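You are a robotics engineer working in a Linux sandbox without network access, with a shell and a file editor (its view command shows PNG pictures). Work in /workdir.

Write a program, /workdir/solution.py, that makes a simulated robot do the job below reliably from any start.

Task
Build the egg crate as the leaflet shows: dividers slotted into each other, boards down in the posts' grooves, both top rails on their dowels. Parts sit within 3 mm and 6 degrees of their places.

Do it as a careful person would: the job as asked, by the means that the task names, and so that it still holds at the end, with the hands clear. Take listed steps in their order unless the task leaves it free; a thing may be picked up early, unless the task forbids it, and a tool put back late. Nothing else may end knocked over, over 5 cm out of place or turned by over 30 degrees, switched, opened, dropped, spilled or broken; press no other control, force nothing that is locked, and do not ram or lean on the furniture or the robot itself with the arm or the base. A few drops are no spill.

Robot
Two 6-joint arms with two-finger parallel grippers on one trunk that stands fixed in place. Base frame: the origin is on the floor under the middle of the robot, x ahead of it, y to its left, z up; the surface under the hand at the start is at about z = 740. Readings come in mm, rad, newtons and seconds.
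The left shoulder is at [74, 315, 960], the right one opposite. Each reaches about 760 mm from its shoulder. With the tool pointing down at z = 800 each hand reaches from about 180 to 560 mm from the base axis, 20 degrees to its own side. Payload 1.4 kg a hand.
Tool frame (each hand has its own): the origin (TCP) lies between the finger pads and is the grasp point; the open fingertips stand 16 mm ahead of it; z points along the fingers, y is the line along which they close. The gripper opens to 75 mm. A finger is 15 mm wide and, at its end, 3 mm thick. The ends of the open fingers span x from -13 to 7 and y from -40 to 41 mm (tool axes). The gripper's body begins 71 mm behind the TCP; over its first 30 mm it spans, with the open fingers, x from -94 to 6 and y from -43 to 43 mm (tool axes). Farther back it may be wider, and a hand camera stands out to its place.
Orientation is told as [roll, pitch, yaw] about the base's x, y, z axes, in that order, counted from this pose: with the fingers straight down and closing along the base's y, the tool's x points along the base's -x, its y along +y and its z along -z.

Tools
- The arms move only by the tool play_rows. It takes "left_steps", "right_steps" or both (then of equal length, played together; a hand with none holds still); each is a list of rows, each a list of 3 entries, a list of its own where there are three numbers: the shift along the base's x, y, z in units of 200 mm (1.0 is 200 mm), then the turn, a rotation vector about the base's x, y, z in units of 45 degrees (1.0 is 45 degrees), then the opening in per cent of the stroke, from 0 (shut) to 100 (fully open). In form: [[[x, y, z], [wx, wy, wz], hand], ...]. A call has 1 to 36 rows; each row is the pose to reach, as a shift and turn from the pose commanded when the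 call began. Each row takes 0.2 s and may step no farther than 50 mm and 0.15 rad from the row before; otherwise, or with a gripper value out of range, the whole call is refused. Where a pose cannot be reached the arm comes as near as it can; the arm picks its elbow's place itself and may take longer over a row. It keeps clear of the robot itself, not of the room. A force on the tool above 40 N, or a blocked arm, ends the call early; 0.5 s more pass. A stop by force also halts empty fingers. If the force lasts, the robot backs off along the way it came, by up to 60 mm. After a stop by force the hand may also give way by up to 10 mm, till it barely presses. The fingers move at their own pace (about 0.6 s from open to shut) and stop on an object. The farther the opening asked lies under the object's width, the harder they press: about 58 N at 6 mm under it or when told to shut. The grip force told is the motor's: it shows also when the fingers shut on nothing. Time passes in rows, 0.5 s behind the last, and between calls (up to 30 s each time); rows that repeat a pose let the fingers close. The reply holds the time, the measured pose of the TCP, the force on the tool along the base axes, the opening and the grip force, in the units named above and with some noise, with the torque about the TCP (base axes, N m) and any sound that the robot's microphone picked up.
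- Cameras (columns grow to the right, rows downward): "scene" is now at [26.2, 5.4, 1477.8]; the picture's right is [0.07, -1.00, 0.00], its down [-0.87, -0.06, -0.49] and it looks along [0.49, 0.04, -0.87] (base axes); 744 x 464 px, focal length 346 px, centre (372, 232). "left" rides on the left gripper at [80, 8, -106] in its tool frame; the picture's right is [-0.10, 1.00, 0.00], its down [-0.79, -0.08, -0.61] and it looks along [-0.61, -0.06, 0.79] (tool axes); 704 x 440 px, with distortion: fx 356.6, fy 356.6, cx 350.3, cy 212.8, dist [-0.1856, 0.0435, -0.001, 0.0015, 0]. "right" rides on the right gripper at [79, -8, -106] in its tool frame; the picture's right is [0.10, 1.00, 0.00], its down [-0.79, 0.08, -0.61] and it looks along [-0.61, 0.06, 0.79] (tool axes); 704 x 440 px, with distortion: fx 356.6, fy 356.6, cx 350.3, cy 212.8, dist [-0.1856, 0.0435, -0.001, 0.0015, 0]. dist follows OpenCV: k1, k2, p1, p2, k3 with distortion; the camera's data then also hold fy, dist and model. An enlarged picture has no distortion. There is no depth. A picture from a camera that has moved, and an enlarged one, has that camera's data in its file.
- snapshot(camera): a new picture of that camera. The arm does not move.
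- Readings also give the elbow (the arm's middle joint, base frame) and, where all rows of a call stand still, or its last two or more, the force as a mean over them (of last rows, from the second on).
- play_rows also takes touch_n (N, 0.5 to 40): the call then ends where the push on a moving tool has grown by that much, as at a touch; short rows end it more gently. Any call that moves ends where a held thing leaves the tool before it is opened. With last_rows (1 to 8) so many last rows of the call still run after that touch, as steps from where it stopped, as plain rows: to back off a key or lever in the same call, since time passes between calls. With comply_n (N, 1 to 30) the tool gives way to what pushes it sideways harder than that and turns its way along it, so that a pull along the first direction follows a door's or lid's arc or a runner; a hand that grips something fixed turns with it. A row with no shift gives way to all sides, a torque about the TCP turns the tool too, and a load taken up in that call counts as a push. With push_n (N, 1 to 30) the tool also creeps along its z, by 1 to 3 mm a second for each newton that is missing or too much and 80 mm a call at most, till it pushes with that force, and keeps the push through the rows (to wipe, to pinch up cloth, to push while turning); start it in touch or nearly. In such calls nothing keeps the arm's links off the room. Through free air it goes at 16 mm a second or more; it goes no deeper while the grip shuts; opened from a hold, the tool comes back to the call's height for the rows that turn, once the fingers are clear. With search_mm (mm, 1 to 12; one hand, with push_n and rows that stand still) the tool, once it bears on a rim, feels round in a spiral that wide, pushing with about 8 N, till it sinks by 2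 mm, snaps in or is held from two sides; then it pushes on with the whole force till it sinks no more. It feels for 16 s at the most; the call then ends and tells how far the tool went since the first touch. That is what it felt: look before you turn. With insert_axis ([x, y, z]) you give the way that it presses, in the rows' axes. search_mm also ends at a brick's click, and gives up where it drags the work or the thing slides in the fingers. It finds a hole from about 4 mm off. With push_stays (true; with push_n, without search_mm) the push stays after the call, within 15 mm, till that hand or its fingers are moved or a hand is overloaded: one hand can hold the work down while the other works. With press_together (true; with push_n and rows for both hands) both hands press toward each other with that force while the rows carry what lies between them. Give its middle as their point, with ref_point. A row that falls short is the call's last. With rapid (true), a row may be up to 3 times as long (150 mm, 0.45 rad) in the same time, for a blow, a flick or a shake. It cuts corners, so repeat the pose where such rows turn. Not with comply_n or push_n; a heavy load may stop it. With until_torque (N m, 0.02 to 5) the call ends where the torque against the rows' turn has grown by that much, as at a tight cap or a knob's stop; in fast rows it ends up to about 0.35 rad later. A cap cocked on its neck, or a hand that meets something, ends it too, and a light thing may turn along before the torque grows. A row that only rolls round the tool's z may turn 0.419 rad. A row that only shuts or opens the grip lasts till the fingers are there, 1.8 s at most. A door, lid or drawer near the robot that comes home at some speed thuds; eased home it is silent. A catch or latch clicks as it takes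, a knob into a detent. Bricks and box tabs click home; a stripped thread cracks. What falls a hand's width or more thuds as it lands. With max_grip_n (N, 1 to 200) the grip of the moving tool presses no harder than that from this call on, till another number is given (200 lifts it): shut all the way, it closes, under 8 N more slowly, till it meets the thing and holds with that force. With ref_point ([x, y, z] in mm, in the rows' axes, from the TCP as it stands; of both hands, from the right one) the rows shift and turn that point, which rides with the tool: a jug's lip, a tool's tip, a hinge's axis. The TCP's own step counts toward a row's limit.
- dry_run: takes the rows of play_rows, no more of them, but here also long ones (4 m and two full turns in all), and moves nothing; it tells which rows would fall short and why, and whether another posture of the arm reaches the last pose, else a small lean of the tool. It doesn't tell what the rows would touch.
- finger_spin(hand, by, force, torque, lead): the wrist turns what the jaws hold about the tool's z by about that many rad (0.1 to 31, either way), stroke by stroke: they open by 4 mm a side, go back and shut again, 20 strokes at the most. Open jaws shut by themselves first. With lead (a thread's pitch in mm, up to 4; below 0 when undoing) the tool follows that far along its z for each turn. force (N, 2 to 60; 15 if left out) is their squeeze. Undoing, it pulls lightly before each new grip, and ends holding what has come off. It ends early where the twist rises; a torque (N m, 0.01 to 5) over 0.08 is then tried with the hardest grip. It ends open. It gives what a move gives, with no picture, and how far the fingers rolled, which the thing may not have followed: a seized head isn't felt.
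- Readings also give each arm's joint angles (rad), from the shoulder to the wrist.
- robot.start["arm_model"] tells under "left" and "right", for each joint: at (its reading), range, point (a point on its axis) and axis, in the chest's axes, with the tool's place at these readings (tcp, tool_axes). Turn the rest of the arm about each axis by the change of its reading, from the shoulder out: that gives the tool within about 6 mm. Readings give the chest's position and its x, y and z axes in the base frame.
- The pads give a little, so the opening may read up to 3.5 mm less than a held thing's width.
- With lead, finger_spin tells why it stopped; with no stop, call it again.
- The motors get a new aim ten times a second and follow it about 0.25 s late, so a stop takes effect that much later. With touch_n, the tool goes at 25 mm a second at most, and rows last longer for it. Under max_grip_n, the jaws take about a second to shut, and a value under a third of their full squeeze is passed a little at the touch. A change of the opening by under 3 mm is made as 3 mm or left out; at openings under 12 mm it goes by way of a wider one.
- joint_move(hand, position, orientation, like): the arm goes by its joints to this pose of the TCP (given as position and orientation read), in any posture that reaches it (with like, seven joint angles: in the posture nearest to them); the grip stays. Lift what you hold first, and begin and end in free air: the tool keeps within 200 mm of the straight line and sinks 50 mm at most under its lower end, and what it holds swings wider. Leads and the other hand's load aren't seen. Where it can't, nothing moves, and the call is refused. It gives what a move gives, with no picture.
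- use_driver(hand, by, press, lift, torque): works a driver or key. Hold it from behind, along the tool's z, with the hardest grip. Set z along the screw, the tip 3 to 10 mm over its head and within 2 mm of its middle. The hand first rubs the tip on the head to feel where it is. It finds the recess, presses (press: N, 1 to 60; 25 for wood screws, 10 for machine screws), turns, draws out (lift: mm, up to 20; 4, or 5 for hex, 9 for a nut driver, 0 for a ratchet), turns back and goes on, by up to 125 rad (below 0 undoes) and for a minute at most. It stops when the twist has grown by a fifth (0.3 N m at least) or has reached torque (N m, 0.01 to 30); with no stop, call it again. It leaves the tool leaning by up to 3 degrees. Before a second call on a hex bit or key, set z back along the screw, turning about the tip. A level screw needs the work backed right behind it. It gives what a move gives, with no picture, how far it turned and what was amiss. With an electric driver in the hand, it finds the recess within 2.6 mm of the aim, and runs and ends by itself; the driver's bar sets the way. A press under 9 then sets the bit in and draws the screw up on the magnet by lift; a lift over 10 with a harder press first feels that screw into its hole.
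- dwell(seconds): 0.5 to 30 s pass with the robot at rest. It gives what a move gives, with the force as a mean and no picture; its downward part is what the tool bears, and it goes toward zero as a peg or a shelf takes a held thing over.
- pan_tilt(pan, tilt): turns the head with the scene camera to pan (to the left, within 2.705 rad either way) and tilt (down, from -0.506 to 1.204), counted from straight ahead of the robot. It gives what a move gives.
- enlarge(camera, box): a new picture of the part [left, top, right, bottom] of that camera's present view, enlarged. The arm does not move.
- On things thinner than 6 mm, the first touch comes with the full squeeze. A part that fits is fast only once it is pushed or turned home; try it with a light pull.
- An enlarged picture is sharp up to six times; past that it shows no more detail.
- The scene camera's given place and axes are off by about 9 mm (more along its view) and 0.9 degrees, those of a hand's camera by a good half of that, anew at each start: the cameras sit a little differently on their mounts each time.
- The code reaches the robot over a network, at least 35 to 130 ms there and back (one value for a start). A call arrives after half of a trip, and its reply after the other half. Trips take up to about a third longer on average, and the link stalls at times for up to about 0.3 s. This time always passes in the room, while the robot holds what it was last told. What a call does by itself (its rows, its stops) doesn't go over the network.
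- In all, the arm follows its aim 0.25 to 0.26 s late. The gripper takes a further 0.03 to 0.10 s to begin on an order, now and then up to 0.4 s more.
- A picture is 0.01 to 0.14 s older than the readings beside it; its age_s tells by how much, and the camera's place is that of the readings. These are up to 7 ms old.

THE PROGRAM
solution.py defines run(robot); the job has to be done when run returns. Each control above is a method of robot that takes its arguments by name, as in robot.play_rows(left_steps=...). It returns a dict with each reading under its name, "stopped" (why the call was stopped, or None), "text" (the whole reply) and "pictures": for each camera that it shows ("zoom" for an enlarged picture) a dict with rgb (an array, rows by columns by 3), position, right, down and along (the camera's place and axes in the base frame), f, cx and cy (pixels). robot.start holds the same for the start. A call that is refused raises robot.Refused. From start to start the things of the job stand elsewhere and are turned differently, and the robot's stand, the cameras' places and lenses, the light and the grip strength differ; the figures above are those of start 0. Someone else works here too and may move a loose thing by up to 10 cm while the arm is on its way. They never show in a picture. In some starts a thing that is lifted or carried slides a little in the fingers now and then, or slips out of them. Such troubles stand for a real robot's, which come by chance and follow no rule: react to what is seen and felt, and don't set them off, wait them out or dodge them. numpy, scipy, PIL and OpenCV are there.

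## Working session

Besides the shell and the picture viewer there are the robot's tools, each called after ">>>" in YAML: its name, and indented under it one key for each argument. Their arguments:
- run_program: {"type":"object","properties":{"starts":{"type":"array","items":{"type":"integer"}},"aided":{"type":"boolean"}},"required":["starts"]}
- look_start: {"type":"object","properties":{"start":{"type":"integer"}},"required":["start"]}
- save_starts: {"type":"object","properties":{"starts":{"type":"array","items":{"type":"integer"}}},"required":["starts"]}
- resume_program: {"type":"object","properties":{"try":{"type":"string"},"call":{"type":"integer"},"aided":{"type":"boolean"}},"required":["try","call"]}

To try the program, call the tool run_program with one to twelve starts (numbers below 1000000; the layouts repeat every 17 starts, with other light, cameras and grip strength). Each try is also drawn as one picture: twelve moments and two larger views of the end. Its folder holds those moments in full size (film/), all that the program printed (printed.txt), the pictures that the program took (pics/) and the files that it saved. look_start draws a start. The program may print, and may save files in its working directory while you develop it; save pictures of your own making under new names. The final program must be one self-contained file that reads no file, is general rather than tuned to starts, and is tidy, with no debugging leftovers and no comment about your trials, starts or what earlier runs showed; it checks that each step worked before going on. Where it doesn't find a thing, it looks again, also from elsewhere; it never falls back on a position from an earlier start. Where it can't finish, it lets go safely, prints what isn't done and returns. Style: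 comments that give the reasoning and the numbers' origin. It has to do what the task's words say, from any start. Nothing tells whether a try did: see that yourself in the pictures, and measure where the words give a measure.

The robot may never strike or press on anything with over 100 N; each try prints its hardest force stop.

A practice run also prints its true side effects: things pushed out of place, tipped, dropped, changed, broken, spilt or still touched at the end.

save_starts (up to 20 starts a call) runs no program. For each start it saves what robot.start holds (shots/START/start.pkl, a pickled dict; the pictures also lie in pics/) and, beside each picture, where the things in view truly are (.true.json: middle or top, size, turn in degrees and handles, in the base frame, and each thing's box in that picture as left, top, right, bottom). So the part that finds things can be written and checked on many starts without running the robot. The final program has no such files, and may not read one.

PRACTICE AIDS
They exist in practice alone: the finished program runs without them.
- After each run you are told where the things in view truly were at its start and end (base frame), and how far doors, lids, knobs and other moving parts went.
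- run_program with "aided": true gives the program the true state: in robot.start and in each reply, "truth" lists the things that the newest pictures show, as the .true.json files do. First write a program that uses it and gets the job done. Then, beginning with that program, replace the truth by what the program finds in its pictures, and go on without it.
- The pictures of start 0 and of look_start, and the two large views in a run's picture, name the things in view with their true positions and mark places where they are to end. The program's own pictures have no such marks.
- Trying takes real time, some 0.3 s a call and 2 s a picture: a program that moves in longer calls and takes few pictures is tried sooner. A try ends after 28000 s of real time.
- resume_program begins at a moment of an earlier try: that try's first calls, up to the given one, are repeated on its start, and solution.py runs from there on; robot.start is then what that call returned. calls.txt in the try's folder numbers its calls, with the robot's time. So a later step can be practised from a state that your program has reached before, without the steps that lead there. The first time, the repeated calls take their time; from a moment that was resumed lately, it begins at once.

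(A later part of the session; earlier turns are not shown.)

```bash
cd /workdir && cat src/00* src/10* src/20*
```

```text
from contextlib import suppress
from functools import cache
from itertools import permutations, product

import cv2
import numpy as np
from scipy.linalg import block_diag
from scipy.spatial.distance import cdist
from scipy.spatial.transform import Rotation

# ----------------------------------------------------------------------------
# Poses: 4 x 4 matrices, millimetres and radians
# ----------------------------------------------------------------------------
DEG = np.pi / 180
EX, EY, EZ = np.eye(3)


def unit(v):
    v = np.asarray(v, float)
    return v / np.maximum(np.linalg.norm(v, axis=-1, keepdims=True), 1e-12)


def rot(vector):
    return cv2.Rodrigues(np.asarray(vector, float))[0]


def rotvec(R):
    return Rotation.from_matrix(R).as_rotvec()


def pose(p=(0, 0, 0), R=None):
    T = np.eye(4)
    T[:3, 3] = p
    if R is not None:
        T[:3, :3] = R
    return T


def flat(x, y, z, yaw=0.0):
    return pose((x, y, z), rot((0, 0, yaw)))


def yaw_of(T):
    return np.arctan2(T[1, 0], T[0, 0])


def wrap(angle, period=2 * np.pi):
    return (angle + period / 2) % period - period / 2


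def inv(T):
    return pose(-T[:3, :3].T @ T[:3, 3], T[:3, :3].T)


def apply(T, points):
    return np.asarray(points, float) @ T[:3, :3].T + T[:3, 3]


def shifted(T, by):
    """Poses of any array shape, shifted in their parent's axes."""
    return T + pose(by, np.zeros((3, 3))) * [[1], [1], [1], [0]]


def nudge(T, twist):
    """T moved by (shift, turn), both in its own axes."""
    return T @ pose(twist[:3], rot(twist[3:]))


def twist_between(A, B):
    """The nudge that takes A to B."""
    D = inv(A) @ B
    return np.r_[D[:3, 3], rotvec(D[:3, :3])]


def spread(shift, turn_deg):
    """Six figures of a pose, from mm along and degrees about its three axes."""
    return np.r_[np.ones(3) * shift, np.ones(3) * np.asarray(turn_deg) * DEG]


def carrying(T):
    """The matrix that takes a nudge in the axes of a pose to its parent's."""
    R = T[:3, :3]
    return np.block([[R, np.cross(T[:3, 3], R.T).T], [np.zeros((3, 3)), R]])


def doubt(shift, turn_deg, about=np.eye(4)):
    """The covariance of a pose, from its standard deviations in a frame that rides on it."""
    return carrying(about) @ np.diag(spread(shift, turn_deg) ** 2) @ carrying(about).T


def sliding(shift, turn_deg, lie=np.eye(4)):
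    """The covariance of a thing that can only slide and turn on the table, where it lies like this pose."""
    return doubt((shift, shift, 0.01), (0.001, 0.001, turn_deg), pose(R=lie[:3, :3].T))


# ----------------------------------------------------------------------------
# Shapes: edges for the cameras, boxes for hiding and for collisions
# ----------------------------------------------------------------------------
class Shape:
    """Each edge is (start, end, normal of one face, normal of the other, round)."""

    def __init__(self):
        self.edges, self.boxes = [], np.zeros((0, 2, 3))
        self._samples = None

    def solid(self, lo, hi):
        self.boxes = np.concatenate([self.boxes, [[np.minimum(lo, hi), np.maximum(lo, hi)]]])
        return self

    def prism(self, outline, axis, lo, hi, hole=False, smooth=False, rims=(0, 1), sides=True):
        """An outline (in the two other axes, in their order) drawn out along an axis."""
        pts = np.insert(np.asarray(outline, float), axis, 0, axis=1)
        up, nxt = np.eye(3)[axis], np.roll(pts, -1, axis=0)
        sense = np.sign(np.cross(pts, nxt).sum(0) @ up) * (-1 if hole else 1)
        normals = unit(np.cross(nxt - pts, up)) * sense
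        for a, b, n, before in zip(pts, nxt, normals, np.roll(normals, 1, axis=0)):
            for end in rims:
                lift = up * (lo, hi)[end]
                self.edges.append((a + lift, b + lift, n, up * (2 * end - 1), False))
            if sides:
                self.edges.append((a + up * lo, a + up * hi, n, before, smooth))
        return self

    def block(self, lo, hi, **options):
        outline = [(lo[0], lo[1]), (hi[0], lo[1]), (hi[0], hi[1]), (lo[0], hi[1])]
        return self.prism(outline, 2, lo[2], hi[2], **options).solid(lo, hi)

    @property
    def samples(self):
        """Points about 1.5 mm apart: place, direction, two normals, round, rank on the edge."""
        if self._samples is None:
            rows = []
            for a, b, n1, n2, smooth in self.edges:
                length = np.linalg.norm(b - a)
                count = max(1, int(length / 1.5))
                for i in range(count):
                    place = a + (b - a) * (i + 0.5) / count
                    rows.append(np.r_[place, (b - a) / length, n1, n2, smooth, i - count // 2])
            self._samples = np.array(rows).reshape(-1, 14)
        return self._samples


def circle(x, y, radius, corners=16):
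    angle = np.arange(corners) * 2 * np.pi / corners
    return np.c_[x + radius * np.cos(angle), y + radius * np.sin(angle)]


def square(x, y, half):
    return np.array([(-1, -1), (1, -1), (1, 1), (-1, 1)]) * half + (x, y)


class Frame:
    """A pose, in the room or on a parent frame, and the shape that rides on it."""

    def __init__(self, local, shape=None, parent=None, name=""):
        self.local, self.shape, self.parent, self.name = local, shape, parent, name

    @property
    def world(self):
        return self.local if self.parent is None else self.parent.world @ self.local

    def rides_on(self, other):
        return self is other or (self.parent is not None and self.parent.rides_on(other))

    def attach(self, parent):
        world = self.world
        self.parent = parent
        self.local = world if parent is None else inv(parent.world) @ world


# ----------------------------------------------------------------------------
# The kit. All sizes were measured in enlarged pictures; the order and the places are the leaflet's.
# Boards, dividers and rails have their origin in the middle of the lower edge, x along, z up.
# ----------------------------------------------------------------------------
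TABLE = 740.0
FLOOR_TOP = TABLE + 18
POST_X, POST_Y, POST_HEIGHT, TENON, DOWEL = 105.0, 79.0, 70.0, 14.0, 13.0
CLIP_X, CLIP_Y, CLIP_HEIGHT = 78.0, 26.0, 10.0
SLOT_X, SLOT_DEPTH, DIVIDER_HEIGHT, BOARD_HEIGHT = 52.0, 26.0, 50.0, 68.0
SIGNS = [(1, 1), (-1, 1), (-1, -1), (1, -1)]


def floor_shape():
    """Origin in the middle of the top face; four sockets and four pairs of chamfered clips."""
    shape = Shape().block((-125, -99, -18), (125, 99, 0), rims=(1,))
    cheek = np.array([(2.4, 0), (7, 0), (7, CLIP_HEIGHT), (3.9, CLIP_HEIGHT), (2.4, 7)])
    for a, b in SIGNS:
        shape.prism(square(a * POST_X, b * POST_Y, 7.4), 2, -15, 0, hole=True, rims=(1,), sides=False)
        x, y = a * CLIP_X, b * CLIP_Y
        for c in (-1, 1):
            shape.prism(cheek * (c, 1) + (y, 0), 0, x - 12, x + 12)
            shape.solid((x - 12, y + c * 2.4, 0), (x + 12, y + c * 7, 7))
            shape.solid((x - 12, y + c * 3.9, 0), (x + 12, y + c * 7, CLIP_HEIGHT))
    return shape


def divider_shape(half, slots, open_up):
    """The slots are 4.8 wide, with mouths chamfered by 1.5 over 3.5."""
    def level(below_mouth):
        return DIVIDER_HEIGHT - below_mouth if open_up else below_mouth

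    notch = [(-3.9, 0), (-2.4, 3.5), (-2.4, SLOT_DEPTH), (2.4, SLOT_DEPTH), (2.4, 3.5), (3.9, 0)]
    outline = [(half, DIVIDER_HEIGHT), (-half, DIVIDER_HEIGHT), (-half, 0)]
    outline += [(x + dx, depth) for x in slots for dx, depth in notch] + [(half, 0)]
    shape = Shape().prism([(x, level(depth)) for x, depth in outline], 1, -2, 2)
    shape.solid((-half, -2, level(DIVIDER_HEIGHT)), (half, 2, level(SLOT_DEPTH)))
    teeth = [-half] + [x + dx for x in slots for dx in (-2.4, 2.4)] + [half]
    for a, b in zip(teeth[::2], teeth[1::2]):
        shape.solid((a, -2, 0), (b, 2, DIVIDER_HEIGHT))
    return shape


def post_shape():
    """Origin in the middle of the shoulder; the grooves, 6 deep, are in the +x and +y faces."""
    def section(g):
        return [(-12, -12), (12, -12), (12, -g), (6, -g), (6, g), (12, g),
                (12, 12), (g, 12), (g, 6), (-g, 6), (-g, 12), (-12, 12)]

    top = POST_HEIGHT
    shape = Shape().prism(section(3.4), 2, 0, top - 3, rims=(0,))
    shape.prism(section(4.6), 2, 0, top, rims=(1,), sides=False)
    for lo, hi in [((-12, -12), (6, 6)), ((-12, -12), (12, -3.4)), ((-12, -12), (-3.4, 12)), ((3.4, 3.4), (12, 12))]:
        shape.solid((*lo, 0), (*hi, top))
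    shape.prism(circle(0, 0, 4.5, 24), 2, top, top + DOWEL - 1.4, smooth=True, rims=())
    shape.prism(circle(0, 0, 3.1), 2, top, top + DOWEL, rims=(1,), sides=False)
    shape.solid((-3.6, -3.6, top), (3.6, 3.6, top + DOWEL - 1))
    shape.prism(square(0, 0, 7), 2, 3 - TENON, 0, rims=())
    return shape.solid((-7, -7, -TENON), (7, 7, 0))


def rail_shape():
    shape = Shape().block((-94, -12, 0), (94, 12, 14))
    for y in (-POST_Y, POST_Y):
        shape.prism(circle(y, 0, 4.9), 2, 0, 14, hole=True, sides=False)
    return shape


SQUARE_TURNS = Rotation.create_group("O").as_matrix().round()  # the 24 ways in which a box can lie


class Kind:
    """A kind of part: its shape, its colour, its main box and its places on the floor."""

    def __init__(self, name, shape, colour, length, thickness, height, places):
        self.name, self.shape, self.colour, self.places = name, shape, colour, places
        self.size, self.stock = np.array([length, thickness, height], float), []
        self.middle = pose(EZ * height / 2)

    def alike(self):
        """The poses in which the main box fills the same room."""
        return [self.middle @ pose(R=R) @ inv(self.middle) for R in SQUARE_TURNS
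                if np.allclose(np.abs(R) @ self.size, self.size)]


def board_shape(length):
    return Shape().block((-length / 2, -3, 0), (length / 2, 3, BOARD_HEIGHT))


QUARTER = np.pi / 2
FLOOR = Kind("floor", floor_shape(), "pale", 250, 198, 0, [])
LONG = Kind("long divider", divider_shape(100, (-SLOT_X, 0, SLOT_X), True), "wood", 200, 4, DIVIDER_HEIGHT,
            [flat(0, y, 0) for y in (-CLIP_Y, CLIP_Y)])
CROSS = Kind("cross divider", divider_shape(74, (-CLIP_Y, CLIP_Y), False), "wood", 148, 4, DIVIDER_HEIGHT,
             [flat(x, 0, 0, QUARTER) for x in (0, -SLOT_X, SLOT_X)])
# Each post turns its grooves towards its two neighbours.
POST = Kind("post", post_shape(), "brown", 24, 24, POST_HEIGHT,
            [flat(a * POST_X, b * POST_Y, 0, (i + 2) * QUARTER) for i, (a, b) in enumerate(SIGNS)])
SIDE = Kind("side board", board_shape(197), "red", 197, 6, BOARD_HEIGHT, [flat(0, y, 0) for y in (-POST_Y, POST_Y)])
END = Kind("end board", board_shape(145), "red", 145, 6, BOARD_HEIGHT,
           [flat(x, 0, 0, QUARTER) for x in (-POST_X, POST_X)])
RAIL = Kind("top rail", rail_shape(), "orange", 188, 24, 14,
            [flat(x, 0, POST_HEIGHT, QUARTER) for x in (-POST_X, POST_X)])
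LEAFLET = [LONG, CROSS, POST, SIDE, END, RAIL]


class Thing(Frame):
    """A part or a rack. A part rides on its rack, on the hand that holds it or on the floor."""

    def __init__(self, kind, local, parent=None):
        super().__init__(local, kind.shape, parent, kind.name)
        self.kind, self.place = kind, None
        self.restless = False  # whether it may jump by more than a fit can follow
        self.fallen = False
        self.doubt = self.wander = sliding(1.5, 0.5)  # now, and what comes on top by the next look

    def lying(self):
        """The pose on a level at height 0 in which it lies on the side that now faces down most."""
        R = SQUARE_TURNS[(SQUARE_TURNS[:, 2] @ self.world[2, :3]).argmax()]
        return pose(EZ * (np.abs(R[2]) @ self.kind.size) / 2, R) @ inv(self.kind.middle)

    def rest_on_table(self):
        lie = self.lying()
        level = self.world @ inv(lie)
        self.parent, self.local, self.restless = None, flat(*level[:2, 3], TABLE, yaw_of(level)) @ lie, False
        self.doubt, self.wander = sliding(4, 3, lie), sliding(1.5, 0.5, lie)


class Rack:
    """A kind of rack: its shape and what stands in it, as (kind, pose in the rack)."""

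    def __init__(self, name, shape, stock):
        self.name, self.shape, self.stock, self.colour = name, shape, stock, None


def stand(name, kinds):
    """A plate of 8 with a pair of ribs every 38, which leaves a board 0.7 of play a side."""
    half = 19 * len(kinds)
    shape, stock = Shape().block((-60, -half, 0), (60, half, 8), rims=(1,)), []
    for i, kind in enumerate(kinds):
        y, gap = 38 * i + 19 - half, kind.size[1] / 2 + 0.7
        for side in (-1, 1):
            near, far = sorted((y + side * gap, y + side * (gap + 8)))
            shape.block((-50, near, 8), (50, far, 22), rims=(1,))
        stock.append((kind, flat(0, y, 8)))
    return Rack(name, shape, stock)


RACKS = [stand("short stand", [LONG, LONG, SIDE, SIDE]),
         stand("long stand", [CROSS, CROSS, CROSS, END, END]),
         Rack("post block", Shape().block((-115, -28, 0), (115, 28, 16), rims=(1,)),
              [(POST, flat(58 * i - 87, 0, 16, -QUARTER * (1 + i % 2))) for i in range(4)])]cat: 'src/00*': No such file or directory
```

```bash
cd /workdir && cat src/30* src/35*
```

```text
# ----------------------------------------------------------------------------
# Vision: the edges of the known shapes are fitted to the edges in the pictures
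# ----------------------------------------------------------------------------
def given_pose(picture):
    axes = np.c_[picture["right"], picture["down"], picture["along"]]
    return pose(picture["position"], Rotation.from_matrix(axes).as_matrix())


class View:
    """One picture, with the frame of its camera (x right, y down, z along)."""

    def __init__(self, picture, camera):
        self.camera = camera
        self.rgb = np.asarray(picture["rgb"])
        self.size = np.array(self.rgb.shape[1::-1])
        self.f = np.array([picture["f"], picture.get("fy", picture["f"])], float)
        # The given centre counts from the picture's corner, an index from the first pixel's middle.
        self.centre = np.array([picture["cx"], picture["cy"]], float) - 0.5
        self.dist = np.asarray(picture.get("dist", np.zeros(5)), float)
        # The root evens out the contrast of edges in shade and in full light.
        self.tone = cv2.GaussianBlur(np.sqrt(self.rgb.astype(np.float32) + 8) * 16, (0, 0), 0.7)
        self.cover(np.zeros(self.rgb.shape[:2], np.uint8))

    def cover(self, blind):
        """Leaves out the pixels in a mask."""
        self.blind, self._distances = blind, None

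    @property
    def distances(self):
        if self._distances is None:
            self._distances = edge_distances(self, self.blind)
        return self._distances

    def pixels(self, local):
        """Pixels of points in the camera's axes."""
        x, y = np.moveaxis(local[..., :2] / np.maximum(local[..., 2:], 1.0), -1, 0)
        if self.dist.any():
            k1, k2, p1, p2, k3 = self.dist
            r2 = x * x + y * y
            gain = 1 + r2 * (k1 + r2 * (k2 + r2 * k3))
            gain = np.where(r2 < 3, gain, 1.0)  # the lens formula only holds inside the picture
            x, y = (x * gain + 2 * p1 * x * y + p2 * (r2 + 2 * x * x),
                    y * gain + p1 * (r2 + 2 * y * y) + 2 * p2 * x * y)
        return np.stack([x, y], -1) * self.f + self.centre

    def project(self, points):
        return self.pixels(apply(inv(self.camera.world), points))

    def rays(self, pixels):
        """Directions, in the camera's axes, of pixels."""
        K = np.array([[self.f[0], 0, self.centre[0]], [0, self.f[1], self.centre[1]], [0, 0, 1]])
        xy = cv2.undistortPointsIter(np.asarray(pixels, float).reshape(-1, 1, 2), K, self.dist, None, None,
                                     (cv2.TERM_CRITERIA_COUNT, 30, 0))[:, 0]
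        return np.c_[xy, np.ones(len(xy))]

    def on_level(self, pixels, z):
        """Where the rays of pixels meet the level z."""
        T = self.camera.world
        rays = self.rays(pixels) @ T[:3, :3].T
        return T[:3, 3] + rays * ((z - T[2, 3]) / rays[:, 2:])

    def inside(self, uv, margin=4):
        u, v = np.moveaxis(np.clip(uv.round(), 0, self.size - 1).astype(int), -1, 0)
        return ((uv > margin) & (uv < self.size - 1 - margin)).all(-1) & (self.blind[v, u] == 0)

    def faces(self, points):
        """Whether the box round some points reaches into the picture."""
        local = apply(inv(self.camera.world), points)
        uv = self.pixels(local[local[:, 2] > 20])
        return len(uv) > 0 and (uv.max(0) > 0).all() and (uv.min(0) < self.size).all()

    def read(self, image, uv):
        """The image at pixels of any array shape, interpolated."""
        points = uv.reshape(-1, 2).astype(np.float32)
        padded = np.resize(points, (len(points) // 1024 + 1, 1024, 2))  # remap takes 32767 a side at most
        out = cv2.remap(image, padded, None, cv2.INTER_LINEAR, borderMode=cv2.BORDER_REPLICATE)
        return out.reshape(-1, *image.shape[2:])[:len(points)].reshape(*uv.shape[:-1], *image.shape[2:])


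def hidden(eye, points, bodies, inset=0.25):
    """Which points lie behind a box of a body. The inset keeps a box from hiding its own edges."""
    out = np.zeros(len(points), bool)
    for body in bodies:
        back = inv(body.world)
        start = apply(back, eye).astype(np.float32)
        rays = (apply(back, points) - start).astype(np.float32)
        scale = (1 / np.where(np.abs(rays) < 1e-6, 1e-6, rays)).T
        boxes = body.shape.boxes + np.array([[inset], [-inset]])

        def crosses(box, columns):
            t = (box - start).astype(np.float32)[:, :, None] * columns
            enter, leave = np.minimum(*t).max(0), np.maximum(*t).min(0)
            return (enter < leave) & (enter < 1) & (leave > 0)

        near = np.flatnonzero(crosses(np.array([boxes[:, 0].min(0), boxes[:, 1].max(0)]), scale) & ~out)
        if len(near):
            for box in boxes:
                out[near] |= crosses(box, scale[:, near])
    return out


class Marks:
    """The points on the bodies' edges that a view should show, about pitch pixels apart."""

    def __init__(self, view, bodies, screens, pitch=6.0):
        self.view, self.bodies = view, bodies
        eye = view.camera.world[:3, 3]
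        owner, rows = [np.zeros(0, int)], [np.zeros((0, 14))]
        for i, body in enumerate(bodies):
            s = body.shape.samples
            sight = apply(inv(body.world), eye) - s[:, :3]
            span = np.linalg.norm(sight, axis=1)
            faces1, faces2 = ((sight * s[:, k:k + 3]).sum(1) > 0 for k in (6, 9))
            ok = np.where(s[:, 12] > 0, faces1 != faces2, faces1 | faces2)
            across = np.linalg.norm(np.cross(sight, s[:, 3:6]), axis=1) / span
            every = pitch * span / (1.5 * view.f[0] * np.maximum(across, 0.05))
            ok &= s[:, 13] % 2 ** np.clip(np.log2(every).round(), 0, 6) == 0
            rows.append(s[ok])
            owner.append(np.full(ok.sum(), i))
        rows, self.owner = np.concatenate(rows), np.concatenate(owner)
        self.place, self.along = rows[:, :3], rows[:, 3:6]
        self.update()
        self.keep(view.inside(self.uv) & (self.local[:, 2] > 20))
        self.keep(~hidden(eye, self.points, screens))

    def keep(self, which):
        for name in ("owner", "place", "along", "points", "local", "uv", "normal"):
            setattr(self, name, getattr(self, name)[which])

    def update(self):
        poses = np.reshape([b.world for b in self.bodies], (-1, 4, 4))[self.owner]
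        self.points = np.einsum("nij,nj->ni", poses[:, :3, :3], self.place) + poses[:, :3, 3]
        back = inv(self.view.camera.world)
        self.local = apply(back, self.points)
        self.uv = self.view.pixels(self.local)
        ahead = self.local + 0.1 * np.einsum("nij,nj->ni", poses[:, :3, :3], self.along) @ back[:3, :3].T
        self.normal = unit(self.view.pixels(ahead) - self.uv)[:, ::-1] * (1, -1)

    def slopes(self, frames):
        """Pixels across its edge that each mark moves for a nudge of each frame."""
        push = np.stack([((self.view.pixels(self.local + 0.01 * e) - self.uv) * self.normal).sum(1)
                         for e in np.eye(3)], 1) * 100
        out = np.zeros((len(push), len(frames), 6))
        for i, frame in enumerate(frames):
            sign = self.moved_by(frame)
            some = np.flatnonzero(sign)
            to_frame = inv(frame.world) @ self.view.camera.world
            turned = push[some] @ to_frame[:3, :3].T * sign[some, None]
            out[some, i] = np.c_[turned, np.cross(apply(to_frame, self.local[some]), turned)]
        return out.reshape(len(push), -1)

    def moved_by(self, frame):
        """1 where the frame carries the mark, -1 where it carries the camera, 0 for both or neither."""
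        return np.array([b.rides_on(frame) for b in self.bodies], int)[self.owner] - self.view.camera.rides_on(frame)

    def profiles(self, reach):
        """Edge strength along each mark's normal, at whole pixels from -reach to reach."""
        steps = np.arange(-reach - 1, reach + 2.0)
        tangent = self.normal[:, ::-1] * (1, -1)
        line = self.uv[:, None] + steps[:, None] * self.normal[:, None]
        lines = [self.view.read(self.view.tone, line + k * tangent[:, None]) for k in (-2, 0, 2)]
        colour = sum(lines) / 3
        across = np.linalg.norm(colour[:, 2:] - colour[:, :-2], axis=2) / 2
        along = np.linalg.norm(lines[2] - lines[0], axis=2)[:, 1:-1] / 4
        # An edge that runs another way than the model's is not the one looked for.
        return np.maximum(across - 1.5 * np.maximum(along - 1, 0), 0) * self.view.inside(line[:, 1:-1], 1)

    def search(self, reach):
        """Finds the edges within reach: their offsets and how sure each is (0 to 1)."""
        strength = self.profiles(reach + 2)
        left, middle, right = strength[:, 1:-3], strength[:, 2:-2], strength[:, 3:-1]
        peak = (middle > left) & (middle >= right) & (middle > FAINT)
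        # A sharp step stands out against its flanks, a soft shadow does not.
        crisp = middle - 0.5 * np.minimum(strength[:, :-4], strength[:, 4:])
        # Sharpening draws a faint echo beside each strong edge.
        peak &= middle > 0.25 * cv2.dilate(strength, np.ones((1, 9)))[:, 2:-2]
        self.offsets = np.arange(-reach, reach + 1) + 0.5 * (right - left) / np.maximum(2 * middle - left - right, 1e-6)
        self.sure = peak * np.clip(crisp / CLEAR, 0, 1)
        self.origin, self.searched = self.uv.copy(), self.normal.copy()

    def residuals(self, width):
        """Offset to the likeliest edge of each mark, and its weight."""
        moved = ((self.uv - self.origin) * self.searched).sum(1)
        offsets = self.offsets - moved[:, None]
        weight = self.sure / (1 + (offsets / width) ** 2) ** 2
        best = weight.argmax(1)[:, None]
        return np.take_along_axis(offsets, best, 1)[:, 0], np.take_along_axis(weight, best, 1)[:, 0]


FAINT, CLEAR = 2.0, 7.0  # edge strengths, tone per pixel: just above the grain, and beyond doubt


def fit(views, bodies, screens, free, widths=(4, 2, 1), means=None):
    """Nudges the free frames ({frame: covariance}) till the bodies' edges lie on the pictures'.

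    Each frame is drawn towards its mean, or where it starts. Returns the marks of each view and
    each frame's new covariance."""
    means = {frame: (means or {}).get(frame, frame.local) for frame in free}
    stiffness = block_diag(*[np.linalg.inv(C + 1e-12 * np.eye(6)) for C in free.values()])
    for width in widths:
        marks = [Marks(view, bodies, screens) for view in views]
        marks = [m for m in marks if len(m.uv)]
        for m in marks:
            m.search(int(3 * width + 1))
        for _ in range(4):
            H = stiffness.copy()
            b = stiffness @ np.concatenate([twist_between(f.local, means[f]) for f in free])
            for m in marks:
                offset, weight = m.residuals(width)
                # Neighbouring marks err alike, so each counts as good to a whole width only.
                J = m.slopes(list(free)) * np.sqrt(weight)[:, None] / width
                H += J.T @ J
                b += J.T @ (offset * np.sqrt(weight) / width)
            for frame, step in zip(free, np.linalg.solve(H, b).reshape(-1, 6)):
                frame.local = nudge(frame.local, step)
            for m in marks:
                m.update()
    C = np.linalg.inv(H)
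    return marks, {frame: C[6 * i:6 * i + 6, 6 * i:6 * i + 6] for i, frame in enumerate(free)}


def support(marks, frame=None):
    """How many marks there are (of those that a frame moves), and the share of them that lie on an edge."""
    hits = [np.zeros(0)]
    for m in marks:
        hits.append((m.residuals(1.0)[1] > 0.15)[slice(None) if frame is None else m.moved_by(frame) != 0])
    hits = np.concatenate(hits)
    return len(hits), hits.mean() if len(hits) else 0.0


def merit(marks, frame):
    """The number of a frame's marks that lie on an edge, less a share of those that don't."""
    count, share = support(marks, frame)
    return count * (share - 0.4)


def edge_distances(view, blind):
    """For each of 8 directions, the distance of every pixel to an edge, outside a mask, that runs that way."""
    gx, gy = (cv2.Sobel(view.tone, cv2.CV_32F, *order) / 8 for order in ((1, 0), (0, 1)))
    xx, yy, xy = (gx * gx).sum(2), (gy * gy).sum(2), (gx * gy).sum(2)
    angle = 0.5 * np.arctan2(2 * xy, xx - yy)
    strength = np.sqrt(xx + yy) * 10
    dx, dy = ((strength * f(angle)).astype(np.int16) for f in (np.cos, np.sin))
    edges = (cv2.Canny(dx, dy, 7 * CLEAR, 12 * CLEAR, L2gradient=True) > 0) & (blind == 0)
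    return np.stack([cv2.distanceTransform(np.uint8(~edges | (np.abs(wrap(angle - k * np.pi / 8, np.pi)) > 0.3)),
                                           cv2.DIST_L2, 3) for k in range(8)])


def hunt(views, bodies, screens, frame, covariance, rng, tries=1500):
    """Moves a frame that may be many pixels off to where most of its edges meet the pictures' edges.

    Draws poses from the covariance, then ever closer round the best ones."""
    sets = []
    for view in views:
        m = Marks(view, bodies, screens, pitch=10)
        m.keep(m.moved_by(frame) != 0)
        m.keep(rng.permutation(len(m.uv))[:300])
        if len(m.uv):
            way = np.round(np.arctan2(m.normal[:, 1], m.normal[:, 0]) * 8 / np.pi).astype(int) % 8
            sets.append((view, apply(inv(frame.world), m.points), way, inv(view.camera.world) @ frame.world))
    if not sets:
        return
    root = np.linalg.cholesky(covariance + 1e-12 * np.eye(6))

    def shown(view, points, to_camera, draws):
        twists = draws @ root.T
        R, t = Rotation.from_rotvec(twists[:, 3:]).as_matrix(), twists[:, None, :3]
        moved = (points - t) @ R if view.camera.rides_on(frame) else points @ R.transpose(0, 2, 1) + t
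        return view.pixels(apply(to_camera, moved).astype(np.float32))

    # How many pixels one standard deviation makes sets the first blur.
    probe = np.r_[np.zeros((1, 6)), np.eye(6)]
    sway = max(np.sqrt(((uv[1:] - uv[0]) ** 2).sum((0, 2)).mean())
               for uv in (shown(v, p, T, probe) for v, p, _, T in sets))
    if sway < 2:
        return
    draws = np.r_[np.zeros((1, 6)), rng.normal(size=(tries, 6)) * 1.2]
    step = 0.35
    for _ in range(5):
        blur, score = max(1.5, 0.45 * step * sway), 0
        for view, points, way, to_camera in sets:
            uv = shown(view, points, to_camera, draws)
            u, v = np.moveaxis(np.clip(uv.round(), 0, view.size - 1).astype(int), -1, 0)
            near = 1 / (1 + (view.distances[way, v, u] / blur) ** 2)
            score = score + np.where(view.inside(uv, 0), near, 0.25).sum(1)
        score = score / sum(len(s[1]) for s in sets) - 0.004 * (draws ** 2).sum(1)
        best = draws[np.argsort(-score)[:max(4, int(step * 90))]]
        draws = np.r_[best, best[rng.integers(len(best), size=tries // 2)] + step * rng.normal(size=(tries // 2, 6))]
        step *= 0.5
    frame.local = nudge(frame.local, root @ best[0])


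# ----------------------------------------------------------------------------
# Finding things anywhere on the table: colour proposes, edges decide
# ----------------------------------------------------------------------------
# Mean and spread of log(red/green), log(blue/green) and log(green), each less the table's own
# figure, which takes out the light and the camera's cast.
COLOURS = {"table": ((0.0, 0.0, -0.1), (0.05, 0.12, 0.45)),
           "pale": ((0.22, 0.08, 0.45), (0.05, 0.08, 0.17)),
           "wood": ((0.31, -0.12, 0.2), (0.09, 0.22, 0.35)),
           "orange": ((0.48, -0.12, 0.03), (0.1, 0.2, 0.22)),
           "brown": ((0.8, -0.95, -0.95), (0.18, 0.38, 0.5)),
           "red": ((1.2, -0.2, -1.0), (0.36, 0.32, 0.6)),
           "dark": ((0.35, 0.05, -1.6), (0.25, 0.3, 0.6))}
CELL = 5.0
GRID_X, GRID_Y = np.arange(60, 900, CELL), np.arange(-800, 800, CELL)  # all that the arms can reach


def grid_points(z):
    x, y = np.meshgrid(GRID_X, GRID_Y, indexing="ij")
    return np.stack([x, y, np.full_like(x, z)], -1)


def on_grid(chart, points):
    i = np.clip(((points[..., 0] - GRID_X[0]) / CELL).round().astype(int), 0, len(GRID_X) - 1)
    j = np.clip(((points[..., 1] - GRID_Y[0]) / CELL).round().astype(int), 0, len(GRID_Y) - 1)
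    return chart[i, j]


def colour_shares(view, table):
    """How likely each pixel is to show each colour, and its tint. Of the pixels in table, most show the table."""
    log = np.log(cv2.GaussianBlur(view.rgb.astype(np.float32), (0, 0), 0.7) + 6)
    tint = np.dstack([log[..., 0] - log[..., 1], log[..., 2] - log[..., 1], log[..., 1]])
    # The green table is the least red thing there.
    sample = view.read(tint, table)
    greenness = -2 * sample[:, 0] - sample[:, 1]
    tint -= np.median(sample[greenness >= np.quantile(greenness, 0.6)], 0)
    odds = {name: (1 + (((tint - mean) / sd) ** 2).sum(2) / 8) ** -5 / np.prod(sd) ** 0.5
            for name, (mean, sd) in COLOURS.items()}
    total = sum(odds.values()) + 0.02
    share = {name: (value / total).astype(np.float32) for name, value in odds.items()}
    # Pale, wood and orange shade into each other with the light, and any colour beats the table's.
    alike = {"pale": share["wood"], "wood": share["pale"], "orange": share["wood"] + share["brown"]}
    shares = {name: 0.75 * (share[name] + 0.5 * alike.get(name, 0)) + 0.25 * (1 - share["table"]) for name in COLOURS}
    return {**shares, "table": share["table"]}, tint


class Survey:
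    """The colours in a wide picture, laid out on level grids."""

    def __init__(self, view):
        self.view, self.levels = view, {}
        ahead = grid_points(TABLE)[(GRID_X > 300) & (GRID_X < 700)][:, np.abs(GRID_Y) < 480].reshape(-1, 3)
        self.shares, tint = colour_shares(view, view.project(ahead))
        green = cv2.morphologyEx((self.level("table", TABLE) > 0.5).astype(np.uint8), cv2.MORPH_OPEN, np.ones((3, 3)))
        # The kit may cut the table's face into several patches.
        _, labels, stats, _ = cv2.connectedComponentsWithStats(green)
        areas = np.r_[0, stats[1:, cv2.CC_STAT_AREA]]
        patches = (areas > areas.max() / 12)[labels].astype(np.uint8)
        self.top = cv2.fillConvexPoly(np.zeros_like(green), cv2.convexHull(cv2.findNonZero(patches)), 1)
        self.bright = (tint[..., 2] > 0.05) * (1 - self.shares["table"])

    def level(self, colour, z):
        if (colour, z) not in self.levels:
            uv = self.view.project(grid_points(z))
            self.levels[colour, z] = self.view.read(self.shares[colour], uv) * self.view.inside(uv, 0)
        return self.levels[colour, z]

    def open_table(self, things):
        """How far each cell is from the table's edge and from what isn't kit and too bright for a shadow."""
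        points = grid_points(TABLE + 0.5)
        kit = hidden(self.view.camera.world[:3, 3], points.reshape(-1, 3), things, inset=-12).reshape(self.top.shape)
        foreign = (self.view.read(self.bright, self.view.project(points)) > 0.5) & ~kit
        foreign = cv2.morphologyEx(foreign.astype(np.uint8), cv2.MORPH_OPEN, np.ones((5, 5)))
        foreign = cv2.morphologyEx(foreign, cv2.MORPH_CLOSE, np.ones((15, 15)))
        return cv2.distanceTransform(self.top & (1 - foreign), cv2.DIST_L2, 3) * CELL

    def proposals(self, thing, family, known, count):
        """Poses, slid and turned from the thing's own, at which the family's colours fit best."""
        base = flat(*thing.world[:2, 3], 0)
        taken = {}
        probes = []
        for part in family:
            if part.kind.colour:
                for (x, y, z), weight in colour_probes(part.kind, inv(base) @ part.world):
                    z = 4 * round(z / 4)
                    if z not in taken:
                        points = grid_points(z).reshape(-1, 3)
                        taken[z] = hidden(self.view.camera.world[:3, 3], points, known).reshape(self.top.shape)
                    chart = np.where(taken[z], np.float32(0.25), self.level(part.kind.colour, z))
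                    probes.append((x, y, weight * np.pad(chart, 40)))
        yaws = np.arange(0, 360, 5) * DEG
        scores = np.zeros((len(yaws), *self.top.shape), np.float32)
        for score, yaw in zip(scores, yaws):
            for x, y, chart in probes:
                i = 40 + round((x * np.cos(yaw) - y * np.sin(yaw)) / CELL)
                j = 40 + round((x * np.sin(yaw) + y * np.cos(yaw)) / CELL)
                score += chart[i:i + len(GRID_X), j:j + len(GRID_Y)]
        scores *= self.top
        found = []
        for _ in range(count):
            k, i, j = np.unravel_index(scores.argmax(), scores.shape)
            found.append((flat(GRID_X[i], GRID_Y[j], 0, yaws[k]) @ inv(base) @ thing.world, scores[k, i, j]))
            same = np.abs(wrap(yaws - yaws[k], np.pi)) < 17 * DEG
            scores[same, max(i - 4, 0):i + 5, max(j - 4, 0):j + 5] = 0
        return found


def colour_probes(kind, T):
    """Points that show a part's colour (weights that sum to 1) and points just beside it that don't."""
    size, middle = np.where(kind.size, kind.size, 8), kind.middle[:3, 3]
    up = np.abs(T[2, :3]).argmax()
    steps = [((np.arange(n) + 0.5) / n - 0.5) * extent for extent in size for n in [int(np.clip(extent / 22, 1, 7))]]
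    # Only the upper part of an upright board shows behind its neighbour.
    depths = [7, 22, 37] if kind is POST and up == 2 else [min(7, size[up] / 2)]
    steps[up] = np.sign(T[2, up]) * (size[up] / 2 - np.array(depths))
    inner = np.stack(np.meshgrid(*steps), -1).reshape(-1, 3)
    outer = []
    for axis in range(3):
        if axis != up and size[axis] > 20:
            for side in (-1, 1):
                beside = list(steps)
                beside[axis] = [side * (size[axis] / 2 + 12)]
                outer.append(np.stack(np.meshgrid(*beside), -1).reshape(-1, 3))
    return ([(p, 1 / len(inner)) for p in apply(T, inner + middle)]
            + [(p, -0.8 / len(outer) / len(edge)) for edge in outer for p in apply(T, edge + middle)])


def search(survey, thing, family, known, rng, count=4):
    """Puts a thing, with its family, where it fits the pictures best. Tells whether enough of its edges show."""
    results = []
    for proposal, score in survey.proposals(thing, family, known, count):
        if results and score < 0.6 * results[0][3]:
            break
        thing.local = proposal
        loose = sliding(7, 3.5, proposal)
        hunt([survey.view], family, known + family, thing, loose, rng, tries=600)
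        marks, _ = fit([survey.view], family, known + family, {thing: loose}, widths=(2, 1))
        results.append((merit(marks, thing), support(marks, thing)[1], thing.local, score))
    _, share, thing.local, _ = max(results, key=lambda result: result[0])
    # A rail's few edges fit many things; most of a rack's are dark on dark.
    return share > (0.7 if thing.kind is RAIL else 0.42)
```

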